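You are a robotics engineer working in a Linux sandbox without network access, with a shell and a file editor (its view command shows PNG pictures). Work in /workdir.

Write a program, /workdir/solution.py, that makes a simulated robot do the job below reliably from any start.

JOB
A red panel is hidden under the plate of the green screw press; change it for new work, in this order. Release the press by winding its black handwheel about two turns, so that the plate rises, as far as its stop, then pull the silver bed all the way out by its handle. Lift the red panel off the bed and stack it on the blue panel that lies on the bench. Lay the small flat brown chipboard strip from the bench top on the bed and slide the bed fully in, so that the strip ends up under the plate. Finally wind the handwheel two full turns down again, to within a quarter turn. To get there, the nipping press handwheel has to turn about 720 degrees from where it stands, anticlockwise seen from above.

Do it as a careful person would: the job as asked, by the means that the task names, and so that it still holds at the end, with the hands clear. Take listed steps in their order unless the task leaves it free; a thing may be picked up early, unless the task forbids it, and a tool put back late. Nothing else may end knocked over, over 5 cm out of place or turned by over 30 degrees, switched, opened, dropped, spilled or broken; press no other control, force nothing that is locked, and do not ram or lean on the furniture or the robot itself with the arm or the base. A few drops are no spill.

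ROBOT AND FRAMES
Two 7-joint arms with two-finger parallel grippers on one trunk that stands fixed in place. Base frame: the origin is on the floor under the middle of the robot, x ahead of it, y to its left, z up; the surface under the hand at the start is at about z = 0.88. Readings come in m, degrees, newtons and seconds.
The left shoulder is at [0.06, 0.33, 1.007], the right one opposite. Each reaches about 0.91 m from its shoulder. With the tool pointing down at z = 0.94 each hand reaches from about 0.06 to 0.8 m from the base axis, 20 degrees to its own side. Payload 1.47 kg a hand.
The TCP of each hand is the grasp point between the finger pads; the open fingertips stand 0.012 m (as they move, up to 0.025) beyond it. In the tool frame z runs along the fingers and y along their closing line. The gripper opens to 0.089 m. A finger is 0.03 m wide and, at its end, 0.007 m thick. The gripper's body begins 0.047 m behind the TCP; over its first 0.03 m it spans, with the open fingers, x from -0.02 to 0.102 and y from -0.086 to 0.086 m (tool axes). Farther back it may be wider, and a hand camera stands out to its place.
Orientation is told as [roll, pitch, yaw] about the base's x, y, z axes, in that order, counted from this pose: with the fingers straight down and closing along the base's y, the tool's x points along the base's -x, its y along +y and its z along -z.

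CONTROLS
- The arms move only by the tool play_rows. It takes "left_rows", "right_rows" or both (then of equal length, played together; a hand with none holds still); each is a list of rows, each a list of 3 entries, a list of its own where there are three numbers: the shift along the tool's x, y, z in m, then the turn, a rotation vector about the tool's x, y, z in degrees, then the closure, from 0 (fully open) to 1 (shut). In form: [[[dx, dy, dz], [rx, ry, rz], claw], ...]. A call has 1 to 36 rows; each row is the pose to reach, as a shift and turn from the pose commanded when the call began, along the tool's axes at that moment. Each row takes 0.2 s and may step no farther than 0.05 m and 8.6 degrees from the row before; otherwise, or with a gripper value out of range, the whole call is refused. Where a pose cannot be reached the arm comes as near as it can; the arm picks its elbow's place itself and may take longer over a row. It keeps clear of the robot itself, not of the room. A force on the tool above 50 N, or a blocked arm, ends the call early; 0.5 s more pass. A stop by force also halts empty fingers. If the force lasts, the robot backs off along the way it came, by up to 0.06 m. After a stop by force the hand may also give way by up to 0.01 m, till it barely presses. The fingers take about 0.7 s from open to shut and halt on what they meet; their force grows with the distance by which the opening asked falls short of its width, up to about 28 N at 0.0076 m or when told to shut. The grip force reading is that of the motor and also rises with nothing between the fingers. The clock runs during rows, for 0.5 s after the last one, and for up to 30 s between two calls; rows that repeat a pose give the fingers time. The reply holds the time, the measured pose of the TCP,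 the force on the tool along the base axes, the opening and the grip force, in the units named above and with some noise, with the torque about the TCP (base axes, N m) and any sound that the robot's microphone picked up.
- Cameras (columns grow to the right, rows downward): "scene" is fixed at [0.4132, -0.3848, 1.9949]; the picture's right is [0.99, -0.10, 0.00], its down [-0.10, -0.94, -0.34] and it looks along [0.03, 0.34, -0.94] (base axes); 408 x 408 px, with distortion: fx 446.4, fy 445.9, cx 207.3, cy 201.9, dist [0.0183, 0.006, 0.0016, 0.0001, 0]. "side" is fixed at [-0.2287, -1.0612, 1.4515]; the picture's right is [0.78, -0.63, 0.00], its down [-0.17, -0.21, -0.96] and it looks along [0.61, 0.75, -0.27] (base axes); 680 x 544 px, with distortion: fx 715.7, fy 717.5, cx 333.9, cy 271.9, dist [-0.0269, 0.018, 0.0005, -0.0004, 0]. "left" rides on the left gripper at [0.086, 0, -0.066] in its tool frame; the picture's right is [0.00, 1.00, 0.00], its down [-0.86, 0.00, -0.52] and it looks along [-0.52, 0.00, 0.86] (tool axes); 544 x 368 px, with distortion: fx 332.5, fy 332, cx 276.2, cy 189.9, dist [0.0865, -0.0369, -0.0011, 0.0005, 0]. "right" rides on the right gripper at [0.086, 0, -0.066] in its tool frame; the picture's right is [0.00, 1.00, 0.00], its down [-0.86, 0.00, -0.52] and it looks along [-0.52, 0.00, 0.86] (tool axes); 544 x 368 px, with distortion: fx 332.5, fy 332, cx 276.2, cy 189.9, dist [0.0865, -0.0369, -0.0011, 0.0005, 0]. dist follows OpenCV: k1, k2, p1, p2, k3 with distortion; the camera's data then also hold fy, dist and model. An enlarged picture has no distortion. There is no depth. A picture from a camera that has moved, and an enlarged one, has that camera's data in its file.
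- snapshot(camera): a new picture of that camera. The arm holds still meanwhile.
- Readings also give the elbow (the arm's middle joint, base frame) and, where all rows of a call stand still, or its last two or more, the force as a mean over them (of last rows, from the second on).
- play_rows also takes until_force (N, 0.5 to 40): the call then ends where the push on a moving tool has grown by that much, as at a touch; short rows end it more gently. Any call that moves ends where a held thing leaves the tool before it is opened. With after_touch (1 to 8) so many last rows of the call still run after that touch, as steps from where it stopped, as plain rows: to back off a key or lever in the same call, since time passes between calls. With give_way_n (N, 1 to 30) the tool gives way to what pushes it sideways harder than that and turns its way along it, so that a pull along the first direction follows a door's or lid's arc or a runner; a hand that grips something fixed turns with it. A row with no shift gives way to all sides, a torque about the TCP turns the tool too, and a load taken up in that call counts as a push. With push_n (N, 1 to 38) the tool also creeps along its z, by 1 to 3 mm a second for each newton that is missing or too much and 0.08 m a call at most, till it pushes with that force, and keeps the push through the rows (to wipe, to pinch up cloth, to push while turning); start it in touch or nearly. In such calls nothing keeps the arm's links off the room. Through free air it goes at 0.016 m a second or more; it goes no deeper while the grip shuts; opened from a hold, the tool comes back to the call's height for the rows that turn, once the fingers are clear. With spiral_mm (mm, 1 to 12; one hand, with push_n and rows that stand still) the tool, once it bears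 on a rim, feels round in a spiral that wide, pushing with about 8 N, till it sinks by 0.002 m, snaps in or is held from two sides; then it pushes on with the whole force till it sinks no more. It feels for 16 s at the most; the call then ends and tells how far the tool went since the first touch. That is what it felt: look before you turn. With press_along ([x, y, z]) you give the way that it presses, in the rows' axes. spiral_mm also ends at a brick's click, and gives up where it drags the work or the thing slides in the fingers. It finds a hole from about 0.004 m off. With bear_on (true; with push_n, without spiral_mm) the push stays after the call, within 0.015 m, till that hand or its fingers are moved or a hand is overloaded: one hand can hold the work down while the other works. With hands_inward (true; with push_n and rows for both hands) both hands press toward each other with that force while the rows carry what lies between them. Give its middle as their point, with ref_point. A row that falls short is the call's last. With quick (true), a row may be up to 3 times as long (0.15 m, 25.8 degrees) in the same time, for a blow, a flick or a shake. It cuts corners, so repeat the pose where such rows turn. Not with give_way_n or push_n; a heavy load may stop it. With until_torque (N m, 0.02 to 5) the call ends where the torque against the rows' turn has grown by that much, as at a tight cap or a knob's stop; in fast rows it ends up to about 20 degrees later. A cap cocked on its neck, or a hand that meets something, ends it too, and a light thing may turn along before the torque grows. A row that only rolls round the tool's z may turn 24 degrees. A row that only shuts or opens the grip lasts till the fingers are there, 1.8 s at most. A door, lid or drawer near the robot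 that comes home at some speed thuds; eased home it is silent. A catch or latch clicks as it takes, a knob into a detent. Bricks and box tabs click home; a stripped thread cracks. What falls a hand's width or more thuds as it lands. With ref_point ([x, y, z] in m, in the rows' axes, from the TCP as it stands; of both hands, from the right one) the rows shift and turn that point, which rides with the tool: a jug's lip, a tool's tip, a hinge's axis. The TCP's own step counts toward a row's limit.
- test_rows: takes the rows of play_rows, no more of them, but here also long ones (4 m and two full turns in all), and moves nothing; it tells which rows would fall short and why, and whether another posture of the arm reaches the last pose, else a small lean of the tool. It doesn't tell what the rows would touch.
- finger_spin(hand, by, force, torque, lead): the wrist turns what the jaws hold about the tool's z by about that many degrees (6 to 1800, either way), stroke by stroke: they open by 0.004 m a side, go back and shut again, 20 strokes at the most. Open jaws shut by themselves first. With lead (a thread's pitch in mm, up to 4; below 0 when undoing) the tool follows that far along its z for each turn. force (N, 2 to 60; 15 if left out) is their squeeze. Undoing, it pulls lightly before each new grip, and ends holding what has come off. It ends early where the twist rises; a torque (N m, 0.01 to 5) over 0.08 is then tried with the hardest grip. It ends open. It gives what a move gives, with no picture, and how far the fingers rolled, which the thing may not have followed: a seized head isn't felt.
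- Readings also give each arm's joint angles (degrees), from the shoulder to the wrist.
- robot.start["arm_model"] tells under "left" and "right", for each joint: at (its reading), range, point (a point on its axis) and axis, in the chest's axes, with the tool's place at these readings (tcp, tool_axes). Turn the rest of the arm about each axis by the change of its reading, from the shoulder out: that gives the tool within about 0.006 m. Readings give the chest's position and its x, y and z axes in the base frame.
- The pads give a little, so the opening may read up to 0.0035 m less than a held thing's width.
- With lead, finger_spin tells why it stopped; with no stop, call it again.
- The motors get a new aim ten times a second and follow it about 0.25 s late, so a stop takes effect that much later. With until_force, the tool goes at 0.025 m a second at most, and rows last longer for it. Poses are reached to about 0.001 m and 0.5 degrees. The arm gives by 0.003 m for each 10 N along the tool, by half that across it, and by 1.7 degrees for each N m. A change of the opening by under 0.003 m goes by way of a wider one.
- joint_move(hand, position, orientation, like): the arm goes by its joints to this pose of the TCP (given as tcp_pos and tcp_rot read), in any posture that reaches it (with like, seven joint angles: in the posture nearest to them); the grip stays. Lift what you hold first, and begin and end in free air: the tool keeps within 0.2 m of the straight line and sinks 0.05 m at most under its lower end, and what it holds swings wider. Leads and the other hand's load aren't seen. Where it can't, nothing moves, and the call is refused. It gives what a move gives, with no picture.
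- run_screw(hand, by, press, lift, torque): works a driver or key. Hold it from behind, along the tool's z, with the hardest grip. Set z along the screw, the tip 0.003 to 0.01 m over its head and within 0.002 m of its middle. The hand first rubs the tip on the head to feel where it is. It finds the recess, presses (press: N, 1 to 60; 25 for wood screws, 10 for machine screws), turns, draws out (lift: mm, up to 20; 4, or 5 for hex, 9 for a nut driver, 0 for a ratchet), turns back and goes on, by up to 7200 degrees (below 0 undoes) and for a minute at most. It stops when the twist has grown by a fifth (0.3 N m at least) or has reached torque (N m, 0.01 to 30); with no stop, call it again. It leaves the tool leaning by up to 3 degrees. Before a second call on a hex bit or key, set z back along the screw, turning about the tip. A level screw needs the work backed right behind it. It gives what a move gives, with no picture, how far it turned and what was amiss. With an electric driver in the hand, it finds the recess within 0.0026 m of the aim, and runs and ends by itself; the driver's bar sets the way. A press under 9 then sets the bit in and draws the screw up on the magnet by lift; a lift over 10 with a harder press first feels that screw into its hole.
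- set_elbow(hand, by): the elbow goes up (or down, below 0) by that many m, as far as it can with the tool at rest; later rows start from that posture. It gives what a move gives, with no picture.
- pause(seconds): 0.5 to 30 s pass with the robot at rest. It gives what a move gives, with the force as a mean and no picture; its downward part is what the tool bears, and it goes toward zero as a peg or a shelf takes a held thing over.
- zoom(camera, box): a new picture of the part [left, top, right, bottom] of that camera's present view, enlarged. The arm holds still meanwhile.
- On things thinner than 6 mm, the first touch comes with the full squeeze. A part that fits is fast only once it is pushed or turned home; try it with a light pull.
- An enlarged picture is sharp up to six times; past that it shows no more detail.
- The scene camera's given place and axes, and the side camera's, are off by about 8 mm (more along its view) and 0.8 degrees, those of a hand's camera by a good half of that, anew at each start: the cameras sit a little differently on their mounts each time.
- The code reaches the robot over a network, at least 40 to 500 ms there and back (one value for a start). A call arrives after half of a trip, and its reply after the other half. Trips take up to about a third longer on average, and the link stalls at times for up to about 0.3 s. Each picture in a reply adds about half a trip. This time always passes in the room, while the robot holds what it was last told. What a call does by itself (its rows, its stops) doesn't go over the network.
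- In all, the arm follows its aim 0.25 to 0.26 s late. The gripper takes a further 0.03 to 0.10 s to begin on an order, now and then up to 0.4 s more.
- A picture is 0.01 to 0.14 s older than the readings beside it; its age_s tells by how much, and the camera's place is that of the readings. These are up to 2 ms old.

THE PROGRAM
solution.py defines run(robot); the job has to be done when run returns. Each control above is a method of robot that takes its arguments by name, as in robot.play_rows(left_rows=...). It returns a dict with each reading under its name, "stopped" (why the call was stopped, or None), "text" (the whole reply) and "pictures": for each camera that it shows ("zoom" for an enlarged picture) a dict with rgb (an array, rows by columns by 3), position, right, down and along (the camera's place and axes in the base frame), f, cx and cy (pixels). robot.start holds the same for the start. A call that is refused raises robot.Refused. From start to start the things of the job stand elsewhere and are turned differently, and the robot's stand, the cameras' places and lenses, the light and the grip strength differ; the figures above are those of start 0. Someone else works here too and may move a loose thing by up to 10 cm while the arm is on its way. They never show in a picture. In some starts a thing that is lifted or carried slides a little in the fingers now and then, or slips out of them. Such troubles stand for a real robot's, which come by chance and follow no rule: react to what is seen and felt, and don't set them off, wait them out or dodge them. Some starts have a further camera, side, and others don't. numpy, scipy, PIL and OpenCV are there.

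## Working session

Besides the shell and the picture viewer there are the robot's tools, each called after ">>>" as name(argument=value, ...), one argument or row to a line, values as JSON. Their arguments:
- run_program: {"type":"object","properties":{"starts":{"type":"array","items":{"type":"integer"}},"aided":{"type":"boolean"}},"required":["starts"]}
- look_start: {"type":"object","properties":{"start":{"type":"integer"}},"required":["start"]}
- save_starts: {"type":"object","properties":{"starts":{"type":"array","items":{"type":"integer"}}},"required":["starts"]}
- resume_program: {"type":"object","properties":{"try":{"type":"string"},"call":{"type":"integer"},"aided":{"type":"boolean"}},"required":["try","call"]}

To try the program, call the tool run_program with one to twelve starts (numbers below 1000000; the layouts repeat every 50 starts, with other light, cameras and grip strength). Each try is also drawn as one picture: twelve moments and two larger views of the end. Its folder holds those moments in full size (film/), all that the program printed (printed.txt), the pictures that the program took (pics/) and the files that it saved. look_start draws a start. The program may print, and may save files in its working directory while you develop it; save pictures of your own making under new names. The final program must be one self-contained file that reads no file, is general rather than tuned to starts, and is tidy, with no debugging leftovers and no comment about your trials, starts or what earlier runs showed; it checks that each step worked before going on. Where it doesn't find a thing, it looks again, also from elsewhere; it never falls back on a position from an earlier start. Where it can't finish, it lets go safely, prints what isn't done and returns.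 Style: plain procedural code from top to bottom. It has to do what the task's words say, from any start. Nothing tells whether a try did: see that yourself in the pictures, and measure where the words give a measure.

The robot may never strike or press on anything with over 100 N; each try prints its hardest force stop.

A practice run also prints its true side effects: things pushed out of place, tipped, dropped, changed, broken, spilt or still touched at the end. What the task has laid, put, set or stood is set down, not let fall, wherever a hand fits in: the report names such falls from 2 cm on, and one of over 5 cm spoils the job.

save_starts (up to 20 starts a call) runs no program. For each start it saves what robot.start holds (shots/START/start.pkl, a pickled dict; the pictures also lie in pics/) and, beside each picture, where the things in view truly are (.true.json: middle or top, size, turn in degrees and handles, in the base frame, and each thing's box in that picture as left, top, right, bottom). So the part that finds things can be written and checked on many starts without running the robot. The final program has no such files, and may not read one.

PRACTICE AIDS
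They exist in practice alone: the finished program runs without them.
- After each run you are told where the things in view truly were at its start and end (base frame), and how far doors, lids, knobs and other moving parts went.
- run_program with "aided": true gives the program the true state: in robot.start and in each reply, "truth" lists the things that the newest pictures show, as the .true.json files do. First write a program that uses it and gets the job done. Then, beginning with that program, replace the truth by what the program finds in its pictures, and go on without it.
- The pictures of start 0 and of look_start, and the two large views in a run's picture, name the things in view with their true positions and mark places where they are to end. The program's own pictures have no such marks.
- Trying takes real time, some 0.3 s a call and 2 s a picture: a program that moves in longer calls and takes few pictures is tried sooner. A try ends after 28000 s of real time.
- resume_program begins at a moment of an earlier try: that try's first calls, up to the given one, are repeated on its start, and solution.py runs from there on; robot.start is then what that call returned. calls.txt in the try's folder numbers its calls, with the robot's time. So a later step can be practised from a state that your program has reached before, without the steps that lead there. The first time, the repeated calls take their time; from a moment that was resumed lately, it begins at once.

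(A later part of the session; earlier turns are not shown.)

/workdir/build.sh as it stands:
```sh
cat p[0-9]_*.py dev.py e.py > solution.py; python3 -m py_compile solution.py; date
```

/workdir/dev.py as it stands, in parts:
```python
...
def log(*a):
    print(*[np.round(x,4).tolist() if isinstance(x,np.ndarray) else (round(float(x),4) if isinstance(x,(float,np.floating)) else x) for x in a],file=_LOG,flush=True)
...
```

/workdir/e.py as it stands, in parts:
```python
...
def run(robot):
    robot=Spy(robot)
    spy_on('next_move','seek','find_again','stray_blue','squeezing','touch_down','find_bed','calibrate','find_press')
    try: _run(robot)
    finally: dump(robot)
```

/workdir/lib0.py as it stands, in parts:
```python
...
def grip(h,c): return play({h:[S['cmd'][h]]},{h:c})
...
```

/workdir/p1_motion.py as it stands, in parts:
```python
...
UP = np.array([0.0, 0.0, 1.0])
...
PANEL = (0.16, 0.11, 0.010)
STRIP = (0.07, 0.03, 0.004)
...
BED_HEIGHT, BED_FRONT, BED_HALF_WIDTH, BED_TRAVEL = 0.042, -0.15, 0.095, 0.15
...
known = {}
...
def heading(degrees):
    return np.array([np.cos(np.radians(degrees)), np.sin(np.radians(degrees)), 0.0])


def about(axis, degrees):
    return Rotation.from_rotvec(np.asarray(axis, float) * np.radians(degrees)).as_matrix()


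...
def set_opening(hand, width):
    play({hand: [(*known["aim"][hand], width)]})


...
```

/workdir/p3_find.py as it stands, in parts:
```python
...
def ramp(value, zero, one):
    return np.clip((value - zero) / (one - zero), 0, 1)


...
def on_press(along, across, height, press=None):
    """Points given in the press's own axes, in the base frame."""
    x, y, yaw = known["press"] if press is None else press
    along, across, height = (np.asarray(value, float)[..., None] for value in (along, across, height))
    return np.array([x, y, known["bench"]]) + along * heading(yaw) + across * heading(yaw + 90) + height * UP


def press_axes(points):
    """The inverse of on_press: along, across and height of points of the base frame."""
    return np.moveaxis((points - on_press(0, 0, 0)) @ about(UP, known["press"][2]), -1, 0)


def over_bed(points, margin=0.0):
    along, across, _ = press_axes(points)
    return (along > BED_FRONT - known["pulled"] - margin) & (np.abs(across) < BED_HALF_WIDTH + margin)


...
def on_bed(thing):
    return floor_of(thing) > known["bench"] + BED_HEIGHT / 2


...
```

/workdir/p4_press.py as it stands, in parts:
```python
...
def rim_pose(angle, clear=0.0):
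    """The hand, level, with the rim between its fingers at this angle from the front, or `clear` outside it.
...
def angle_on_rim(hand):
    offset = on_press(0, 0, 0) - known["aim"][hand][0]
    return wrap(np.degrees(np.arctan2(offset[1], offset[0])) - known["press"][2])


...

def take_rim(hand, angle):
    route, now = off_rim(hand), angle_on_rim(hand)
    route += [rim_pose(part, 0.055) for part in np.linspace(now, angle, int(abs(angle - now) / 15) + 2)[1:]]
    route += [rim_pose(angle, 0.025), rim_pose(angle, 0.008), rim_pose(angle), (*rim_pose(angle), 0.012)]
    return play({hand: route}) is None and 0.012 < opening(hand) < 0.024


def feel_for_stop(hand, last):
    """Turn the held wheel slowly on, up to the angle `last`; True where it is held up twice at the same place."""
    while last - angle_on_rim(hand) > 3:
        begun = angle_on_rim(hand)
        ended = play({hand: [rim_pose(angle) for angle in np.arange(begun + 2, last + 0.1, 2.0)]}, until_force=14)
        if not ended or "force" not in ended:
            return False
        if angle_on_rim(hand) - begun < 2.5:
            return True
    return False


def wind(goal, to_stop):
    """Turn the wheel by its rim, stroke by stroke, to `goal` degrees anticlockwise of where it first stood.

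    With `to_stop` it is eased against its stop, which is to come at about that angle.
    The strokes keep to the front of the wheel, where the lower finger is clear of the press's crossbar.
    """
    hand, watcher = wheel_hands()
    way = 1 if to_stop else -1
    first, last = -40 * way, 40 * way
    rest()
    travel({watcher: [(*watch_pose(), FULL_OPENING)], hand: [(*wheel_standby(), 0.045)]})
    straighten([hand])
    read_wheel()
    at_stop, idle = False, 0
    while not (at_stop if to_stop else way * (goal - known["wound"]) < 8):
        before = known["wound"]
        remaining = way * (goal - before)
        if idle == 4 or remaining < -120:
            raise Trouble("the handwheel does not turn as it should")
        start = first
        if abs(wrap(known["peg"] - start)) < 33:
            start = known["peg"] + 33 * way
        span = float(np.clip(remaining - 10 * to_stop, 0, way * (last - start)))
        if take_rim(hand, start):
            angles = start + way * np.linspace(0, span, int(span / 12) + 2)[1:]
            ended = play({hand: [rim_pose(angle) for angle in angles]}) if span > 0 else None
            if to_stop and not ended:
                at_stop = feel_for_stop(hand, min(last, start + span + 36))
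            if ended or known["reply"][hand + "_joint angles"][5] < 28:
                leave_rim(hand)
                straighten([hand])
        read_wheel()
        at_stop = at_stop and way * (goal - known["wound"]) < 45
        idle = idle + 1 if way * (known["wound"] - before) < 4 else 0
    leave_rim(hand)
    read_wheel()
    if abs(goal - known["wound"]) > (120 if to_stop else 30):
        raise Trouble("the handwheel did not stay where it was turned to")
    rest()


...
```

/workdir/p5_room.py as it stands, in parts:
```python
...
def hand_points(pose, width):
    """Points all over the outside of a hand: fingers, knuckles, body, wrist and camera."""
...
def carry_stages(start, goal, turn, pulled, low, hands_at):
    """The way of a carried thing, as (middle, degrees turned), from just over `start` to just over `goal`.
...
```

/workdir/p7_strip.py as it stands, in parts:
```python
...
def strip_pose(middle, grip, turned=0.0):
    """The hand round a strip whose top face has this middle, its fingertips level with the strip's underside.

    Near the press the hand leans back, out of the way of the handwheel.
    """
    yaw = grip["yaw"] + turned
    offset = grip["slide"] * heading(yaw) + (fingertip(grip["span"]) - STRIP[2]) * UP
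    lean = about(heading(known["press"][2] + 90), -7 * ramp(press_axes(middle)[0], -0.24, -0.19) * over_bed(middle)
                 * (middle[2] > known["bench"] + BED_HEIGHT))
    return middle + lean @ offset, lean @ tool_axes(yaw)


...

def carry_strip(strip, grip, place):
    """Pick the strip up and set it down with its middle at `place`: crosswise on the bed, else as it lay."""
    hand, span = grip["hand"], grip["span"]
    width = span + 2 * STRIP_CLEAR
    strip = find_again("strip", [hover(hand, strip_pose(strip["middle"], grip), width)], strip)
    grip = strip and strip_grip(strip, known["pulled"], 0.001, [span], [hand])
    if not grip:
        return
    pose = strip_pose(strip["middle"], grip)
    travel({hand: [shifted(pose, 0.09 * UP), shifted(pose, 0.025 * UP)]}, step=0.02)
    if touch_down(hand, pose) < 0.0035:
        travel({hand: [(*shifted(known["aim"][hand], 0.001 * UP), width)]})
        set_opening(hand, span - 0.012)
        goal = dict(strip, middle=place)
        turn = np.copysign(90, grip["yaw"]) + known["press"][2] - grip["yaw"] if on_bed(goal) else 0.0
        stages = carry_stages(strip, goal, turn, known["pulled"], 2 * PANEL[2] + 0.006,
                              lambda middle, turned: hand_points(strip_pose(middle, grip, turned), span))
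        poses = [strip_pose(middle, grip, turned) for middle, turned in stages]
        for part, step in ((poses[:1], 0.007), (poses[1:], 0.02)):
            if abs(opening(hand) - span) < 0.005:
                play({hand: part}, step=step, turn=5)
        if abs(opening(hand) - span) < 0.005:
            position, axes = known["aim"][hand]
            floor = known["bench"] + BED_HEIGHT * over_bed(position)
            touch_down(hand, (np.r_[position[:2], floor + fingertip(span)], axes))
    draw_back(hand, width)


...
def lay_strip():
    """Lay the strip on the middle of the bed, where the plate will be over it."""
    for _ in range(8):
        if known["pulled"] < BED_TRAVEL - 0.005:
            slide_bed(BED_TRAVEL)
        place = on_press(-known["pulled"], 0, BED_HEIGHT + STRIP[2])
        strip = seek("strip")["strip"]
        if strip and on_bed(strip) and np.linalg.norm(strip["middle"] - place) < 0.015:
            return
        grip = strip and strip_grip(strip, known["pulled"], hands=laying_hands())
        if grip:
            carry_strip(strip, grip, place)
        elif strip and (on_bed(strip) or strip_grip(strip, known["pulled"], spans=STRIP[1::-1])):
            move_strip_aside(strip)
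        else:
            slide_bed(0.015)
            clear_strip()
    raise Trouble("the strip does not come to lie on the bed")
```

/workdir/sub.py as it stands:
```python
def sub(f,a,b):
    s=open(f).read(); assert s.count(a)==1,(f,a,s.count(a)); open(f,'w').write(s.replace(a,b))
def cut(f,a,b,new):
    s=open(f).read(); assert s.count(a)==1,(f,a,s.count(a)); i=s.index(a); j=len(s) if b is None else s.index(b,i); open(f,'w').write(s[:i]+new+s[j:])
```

```bash
cd /workdir && for s in 10 3 12 19 27 15; do echo == $s; grep -E "TRUE|squeezing|touch_down" runs/017_start$s/log.txt | sed -E 's/ +## //; s/ +TRUE //; s/0.0s -> //; s/paper-faced lid /P/; s/chipboard offcut/S/; s/squeezing/sq/; s/touch_down/td/' | tr '\n' ';' ; echo; done
```

```text
== 10
P [0.53, -0.326, 0.885] -144.0 0;S [0.349, 0.221, 0.882] -123.0 0;P [0.638, 0.09, 0.885] 0.0 0;panels drawer [0.434, -0.033, 0.749] None ;P [0.645, -0.13, 0.927] -90.0 0;sq 9.556;sq 9.693;sq 11.384;sq 11.384;P [0.459, 0.096, 0.885] -46.0 0;sq 18.138;sq 19.182;sq 13.207;sq 13.207;P [0.53, -0.326, 0.895] 35.0 0;119 t=294.3 carry_strip>td  {'until_force': 5} | r n=3 p=[0.3487,0.2194,0.9147] F=[1.3,0.0,-0.6] w=0.0443 g=0.1 q=[29,41,48,80,-31,72,112];120 t=297.1 carry_strip>td  {'until_force': 3} | r n=11 p=[0.3475,0.2191,0.9036] F=[0.2,-0.4,1.1] w=0.0439 g=0.0 q=[29,41,47,81,-31,70,113];td -0.001;126 t=311.0 carry_strip>td  {'until_force': 5} | r n=1 p=[0.6429,-0.131,0.9556] F=[0.3,0.2,-0.2] w=0.0298 g=27.6 q=[-7,27,33,88,-19,62,121];127 t=313.1 carry_strip>td  {'until_force': 3} | r n=11 p=[0.6431,-0.1322,0.9497] F=[-0.5,-0.5,0.6] w=0.0298 g=28.2 q=[-7,27,33,89,-19,62,121];td 0.003;S [0.646, -0.131, 0.925] 180.0 0;
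== 3
P [0.49, -0.169, 0.885] 115.0 0;S [0.286, 0.221, 0.882] -86.0 0;P [0.611, 0.24, 0.885] 0.0 0;P [0.595, 0.02, 0.927] -90.0 0;sq 11.190;sq 11.200;sq 18.800;sq 18.800;P [0.33, -0.231, 0.885] -90.0 0;sq 20.950;sq 19.200;sq 13.296;sq 13.296;P [0.491, -0.169, 0.895] -65.0 0;145 t=312.6 carry_strip>td  {'until_force': 5} | l n=3 p=[0.2847,0.2213,0.9161] F=[0.7,0.8,0.4] w=0.044 g=0.0 q=[17,-44,8,161,6,62,23];146 t=315.2 carry_strip>td  {'until_force': 3} | l n=11 p=[0.2854,0.2215,0.9036] F=[0.0,-0.4,0.4] w=0.044 g=0.0 q=[17,-43,8,163,6,59,23];td -0.002;152 t=328.8 carry_strip>td  {'until_force': 5} | l n=1 p=[0.5919,0.0203,0.9566] F=[0.3,0.1,0.0] w=0.0299 g=22.9 q=[11,26,24,87,-15,63,130];153 t=330.8 carry_strip>td  {'until_force': 3} | l n=11 p=[0.5916,0.0206,0.9496] F=[0.2,0.1,1.0] w=0.0299 g=23.2 q=[11,26,24,88,-16,62,130];td 0.002;S [0.595, 0.021, 0.925] 0.0 0;
== 12
P [0.318, -0.435, 0.885] 1.0 0;S [0.433, 0.28, 0.882] -68.0 0;P [0.571, 0.19, 0.885] 0.0 0;panels drawer [0.384, 0.067, 0.749] None ;P [0.595, -0.03, 0.927] -90.0 0;sq 12.550;sq 13.000;sq 17.183;sq 17.183;P [0.379, -0.206, 0.885] -45.0 0;sq 15.791;sq 16.201;sq 16.846;sq 16.846;P [0.318, -0.435, 0.895] 1.0 0;127 t=289.5 carry_strip>td  {'until_force': 5} | l n=3 p=[0.4335,0.2793,0.914] F=[0.1,0.0,0.4] w=0.0442 g=0.1 q=[48,-17,-38,140,-13,54,40];128 t=291.9 carry_strip>td  {'until_force': 3} | l n=11 p=[0.434,0.2789,0.9036] F=[0.7,0.0,0.1] w=0.0442 g=0.3 q=[48,-16,-39,141,-13,52,40];td -0.001;S [0.441, 0.216, 0.882] -53.0 0;142 t=316.8 carry_strip>td  {'until_force': 5} | l n=3 p=[0.4427,0.2154,0.9143] F=[-0.2,-0.1,-0.4] w=0.0444 g=0.2 q=[45,-10,-27,136,-6,53,59];143 t=319.2 carry_strip>td  {'until_force': 3} | l n=11 p=[0.4424,0.2154,0.9037] F=[0.0,-0.7,-0.2] w=0.0444 g=0.0 q=[45,-10,-27,137,-5,51,58];td -0.001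;148 t=329.8 carry_strip>td  {'until_force': 5} | l n=1 p=[0.5945,-0.0302,0.957] F=[-0.6,-0.8,0.2] w=0.0304 g=28.1 q=[48,31,-18,78,6,65,120];149 t=332.2 carry_strip>td  {'until_force': 3} | l n=11 p=[0.5942,-0.0297,0.9497] F=[0.4,0.3,0.1] w=0.0304 g=28.4 q=[48,31,-18,79,6,64,120];td 0.003;S [0.597, -0.031, 0.925] 0.0 0;
== 19
P [0.335, -0.088, 0.885] -163.0 0;S [0.569, 0.207, 0.882] 18.0 0;panels drawer [0.384, 0.067, 0.749] None ;74 t=168.5 draw_out_strip>td  {'until_force': 5} | l n=17 p=[0.5652,0.2191,0.9173] F=[0.0,0.2,0.0] w=0.0003 g=14.3 q=[16,11,-4,110,1,57,-78];75 t=171.0 draw_out_strip>td  {'until_force': 3} | l n=11 p=[0.5658,0.2196,0.9089] F=[0.2,0.2,0.5] w=0.0003 g=14.6 q=[16,12,-4,111,1,56,-78];td 0.001;S [0.545, 0.206, 0.882] 18.0 0;P [0.595, -0.03, 0.927] -90.0 0;sq 11.060;sq 12.000;sq 15.274;sq 15.274;P [0.38, 0.168, 0.885] -135.0 0;sq 18.192;sq 17.818;sq 28.535;sq 28.535;P [0.336, -0.089, 0.895] -163.0 0;141 t=330.2 carry_strip>td  {'until_force': 5} | l n=3 p=[0.5446,0.2054,0.9144] F=[0.6,-0.5,0.1] w=0.0439 g=0.0 q=[5,9,9,114,-1,56,-56];142 t=332.8 carry_strip>td  {'until_force': 3} | l n=11 p=[0.545,0.2045,0.9038] F=[-0.5,0.1,0.3] w=0.0439 g=0.1 q=[5,10,9,115,-1,54,-55];td -0.001;147 t=344.0 carry_strip>td  {'until_force': 5} | l n=1 p=[0.5922,-0.0307,0.9571] F=[-0.9,0.1,-0.2] w=0.03 g=20.2 q=[22,31,18,78,-14,66,-47];148 t=346.2 carry_strip>td  {'until_force': 3} | l n=11 p=[0.5924,-0.0307,0.9499] F=[-0.5,0.9,0.2] w=0.03 g=21.0 q=[22,31,18,79,-15,65,-46];td 0.003;S [0.595, -0.03, 0.925] 0.0 0;
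== 27
P [0.508, -0.114, 0.885] -87.0 0;S [0.315, 0.387, 0.882] -110.0 0;P [0.621, 0.19, 0.885] 0.0 0;panels drawer [0.384, 0.067, 0.749] None ;P [0.595, -0.03, 0.927] -90.0 0;sq 11.900;sq 12.000;sq 21.300;sq 21.300;P [0.33, -0.18, 0.885] -90.0 0;sq 22.559;sq 20.599;sq 14.786;sq 14.786;P [0.507, -0.114, 0.895] -87.0 0;158 t=357.5 carry_strip>td  {'until_force': 5} | l n=3 p=[0.3165,0.3856,0.9148] F=[-0.3,-0.3,-0.7] w=0.0438 g=0.1 q=[11,-43,-22,159,-17,62,-17];159 t=360.0 carry_strip>td  {'until_force': 3} | l n=11 p=[0.317,0.3861,0.9036] F=[-0.2,0.8,0.2] w=0.0443 g=0.0 q=[11,-42,-23,160,-18,60,-17];td -0.001;165 t=374.2 carry_strip>td  {'until_force': 5} | l n=1 p=[0.5931,-0.0316,0.9571] F=[0.1,0.1,0.1] w=0.0299 g=28.2 q=[40,30,-6,78,0,65,-55];166 t=376.1 carry_strip>td  {'until_force': 3} | l n=11 p=[0.5945,-0.0317,0.9496] F=[-0.1,-0.5,0.5] w=0.0299 g=27.8 q=[40,31,-6,78,0,64,-55];td 0.003;S [0.597, -0.029, 0.925] 180.0 0;
== 15
P [0.364, 0.078, 0.885] 8.0 0;S [0.39, 0.179, 0.882] 88.0 0;P [0.607, 0.24, 0.885] 0.0 0;P [0.595, 0.02, 0.927] -90.0 0;sq 13.780;sq 13.900;sq 18.597;sq 18.597;P [0.381, -0.154, 0.885] -44.0 0;sq 19.866;sq 18.254;sq 25.596;sq 25.596;P [0.366, 0.079, 0.895] 8.0 0;149 t=324.8 carry_strip>td  {'until_force': 5} | l n=3 p=[0.3875,0.1812,0.9155] F=[0.7,0.4,0.2] w=0.0439 g=0.1 q=[12,-18,11,143,4,53,18];150 t=327.4 carry_strip>td  {'until_force': 3} | l n=11 p=[0.387,0.1814,0.9038] F=[0.0,0.5,0.5] w=0.0439 g=0.1 q=[12,-16,12,145,4,51,19];td -0.001;S [0.451, 0.073, 0.925] 32.0 0;164 t=358.0 carry_strip>td  {'until_force': 5} | l n=3 p=[0.4493,0.0741,0.9578] F=[-0.6,0.2,-0.2] w=0.0441 g=0.1 q=[20,0,13,118,0,61,-24];165 t=360.2 carry_strip>td  {'until_force': 3} | l n=11 p=[0.4492,0.0727,0.9488] F=[0.1,0.2,-0.2] w=0.0441 g=0.1 q=[20,0,13,119,0,60,-24];td 0.002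;S [0.457, 0.075, 0.925] 31.0 0;177 t=383.8 carry_strip>td  {'until_force': 5} | l n=3 p=[0.4564,0.0767,0.9534] F=[0.0,0.2,-1.0] w=0.0437 g=0.0 q=[20,1,12,118,0,60,-27];178 t=385.8 carry_strip>td  {'until_force': 3} | l n=11 p=[0.4576,0.0768,0.9472] F=[-0.3,0.2,1.2] w=0.0437 g=0.0 q=[20,1,12,118,0,60,-27];td 0.001;183 t=394.8 carry_strip>td  {'until_force': 5} | l n=1 p=[0.5933,0.0212,0.9583] F=[0.1,-0.4,0.0] w=0.0302 g=21.9 q=[21,24,12,87,-10,62,-53];184 t=397.1 carry_strip>td  {'until_force': 3} | l n=11 p=[0.5945,0.0215,0.9499] F=[0.6,-1.2,1.2] w=0.0302 g=21.7 q=[21,25,12,88,-10,61,-53];td 0.003;S [0.597, 0.021, 0.925] 0.0 0;
```

```bash
cd /workdir && cat > t13.py <<'E'
import re,sys,glob,numpy as np
for f in sorted(sum([glob.glob(f'runs/{a}_start*/log.txt') for a in sys.argv[1:]],[])):
    L=open(f).read().split('\n'); piv=None; wheel=None; out=[]
    for i,l in enumerate(L):
        m=re.search(r'find_press.*\[(.*?),(.*?),',l)
        if m: piv=np.array([float(m[1]),float(m[2])])
        m=re.search(r'true wheel (\S+)',l)
        if m: wheel=float(m[1])
        if 'take_rim' in l and ' p=' in l:
            ang=lambda l:(lambda p:(np.degrees(np.arctan2(piv[1]-p[1],piv[0]-p[0])),np.hypot(*(piv-p[:2]))))(np.array(eval(re.search(r'p=(\[.*?\])',l)[1])))
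            a0=ang(l)[0]
            if ' p=' not in L[i+1]: continue
            a1,r=ang(L[i+1]); ev='50N' if 'its limit' in L[i+2] else 'left' if 'held' in L[i+2] else ''
            peg=720-wheel; rel=(a0-peg+180)%360-180
            F=np.linalg.norm(eval(re.search(r'F=(\[.*?\])',L[i+1])[1]))
            out.append(f"{rel:.0f}"+(f"!{ev}({a0:.0f}>{a1:.0f} r{r*1e3:.0f})" if ev else f":{F:.0f}N" if F>9 else ''))
    print(f.split('/')[1],' '.join(out))
E
python3 t13.py 016 017
```

```text
016_start0 -40 -121:9N 156 74 34:18N -41 -122 156 72 32:16N -39 42 123!left(41>19 r103) 143 -138 -57 -32 45 126!50N(40>5 r108) 163 -115 -35
016_start10 -39 -118 161 81 36 -41 -122 156 76 32
016_start8 -40 -123 154:11N 75:11N 33:15N -43 -125!left(-40>17 r104) 176 97 34 40 121 -159!50N(40>7 r105) -126 -44 39 121 -159 -75 -35
017_start10 -40 -121 156 76 31 -47 -129 149 67 31 39 121:10N -157 -74:12N -35:21N 42:12N 124:10N -153:11N -70:12N -35:14N
017_start12 -41 -123 156 73 32 -47 -129 149 67 32 40 128 -149!50N(39>-17 r108) -88 -33:11N 44!50N(40>-20 r106) 110 -164:10N -81:10N -34:15N
017_start15 -39 -120 158 73 33:14N -43!left(-40>17 r108) -105 173 91!50N(-40>10 r111) 36 -41 42 123 -154 -75 -35 44 125 -154 -74 -36
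017_start19 -40 -118!left(-40>11 r104) -169 112!left(-40>3 r106) 70 31 -48 -127 153 74 32 -40 42:11N 122:12N -157:11N -77:12N -34:11N 43:10N 125:11N -154:11N -74:12N -33:13N
017_start27 -40 -121 160!left(-40>-2 r105) 121 42 -37 -117 164 83 30 40 123 -153 -71 -34:13N 44 126 -151:9N -68 -33:12N
017_start3 -41 -124 154 71 33:15N -42 -124 152 70 33:14N -40 39 121 -159:9N -79 -42 37 119 -161 -79!left(40>-2 r104) -36
```

```bash
cd /workdir && python3 - <<'E'
from sub import *
f='p4_press.py'
sub(f,'''def take_rim(hand, angle):
''','''def take_rim(hand, angle, width):
''')
sub(f,'(*rim_pose(angle), 0.012)]','(*rim_pose(angle), width)]')
sub(f,'''    while last - angle_on_rim(hand) > 3:
''','''    set_opening(hand, 0.006)
    while last - angle_on_rim(hand) > 3:
''')
sub(f,'''    The strokes keep to the front of the wheel, where the lower finger is clear of the press's crossbar.
''','''    The strokes keep to the front of the wheel, where the lower finger is clear of the press's crossbar. The grip is
    light, so that the rim can swivel in it, and is made firmer only where the wheel does not follow.
''')
sub(f,'at_stop, idle = False, 0','at_stop, idle, width = False, 0, 0.0148')
sub(f,'if take_rim(hand, start):','if take_rim(hand, start, width):')
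sub(f,'''        idle = idle + 1 if way * (known["wound"] - before) < 4 else 0
''','''        gained = way * (known["wound"] - before)
        idle = idle + 1 if gained < 4 else 0
        if gained < span / 2:
            width = max(width - 0.001, 0.011)
''')
f='p7_strip.py'
sub(f,'''    lean = about(heading(known["press"][2] + 90), -7 * ramp(press_axes(middle)[0], -0.24, -0.19) * over_bed(middle)
                 * (middle[2] > known["bench"] + BED_HEIGHT))
''','''    near = ramp(press_axes(middle)[0], -0.18, -0.155) * over_bed(middle) * (middle[2] > known["bench"] + BED_HEIGHT)
    lean = about(heading(known["press"][2] + 90), -7 * near)
''')
sub(f,'''        goal = dict(strip, middle=place)
        turn = np.copysign(90, grip["yaw"]) + known["press"][2] - grip["yaw"] if on_bed(goal) else 0.0
        stages = carry_stages(strip, goal, turn, known["pulled"], 2 * PANEL[2] + 0.006,
                              lambda middle, turned: hand_points(strip_pose(middle, grip, turned), span))
        poses = [strip_pose(middle, grip, turned) for middle, turned in stages]
''','''        poses = strip_route(strip, grip, place)
''')
sub(f,'''def carry_strip(strip, grip, place):
    """Pick the strip up and set it down with its middle at `place`: crosswise on the bed, else as it lay."""
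''','''def strip_route(strip, grip, place):
    """The poses that take the held strip to just over `place`; onto the bed it comes crosswise and from the side."""
    goal = dict(strip, middle=place)
    turn, last = 0.0, []
    if on_bed(goal):
        turn = np.copysign(90, grip["yaw"]) + known["press"][2] - grip["yaw"]
    if on_bed(goal) and not on_bed(strip):
        goal["middle"] = on_press(-0.255, np.copysign(0.11, press_axes(strip["middle"])[1]), BED_HEIGHT + STRIP[2])
        last = [(place + 0.013 * UP, turn)]
    stages = carry_stages(strip, goal, turn, known["pulled"], 2 * PANEL[2] + 0.006,
                          lambda middle, turned: hand_points(strip_pose(middle, grip, turned), grip["span"]))
    return [strip_pose(middle, grip, turned) for middle, turned in stages + last]


def carry_strip(strip, grip, place):
    """Pick the strip up and set it down with its middle at `place`, or earlier where the hand is held up."""
''')
sub(f,'''        if strip and on_bed(strip) and np.linalg.norm(strip["middle"] - place) < 0.015:
            return
''','''        if strip and on_bed(strip) and np.linalg.norm(strip["middle"] - place) < 0.028:
            return
''')
E
sh build.sh
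```

```text
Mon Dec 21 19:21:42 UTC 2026
```

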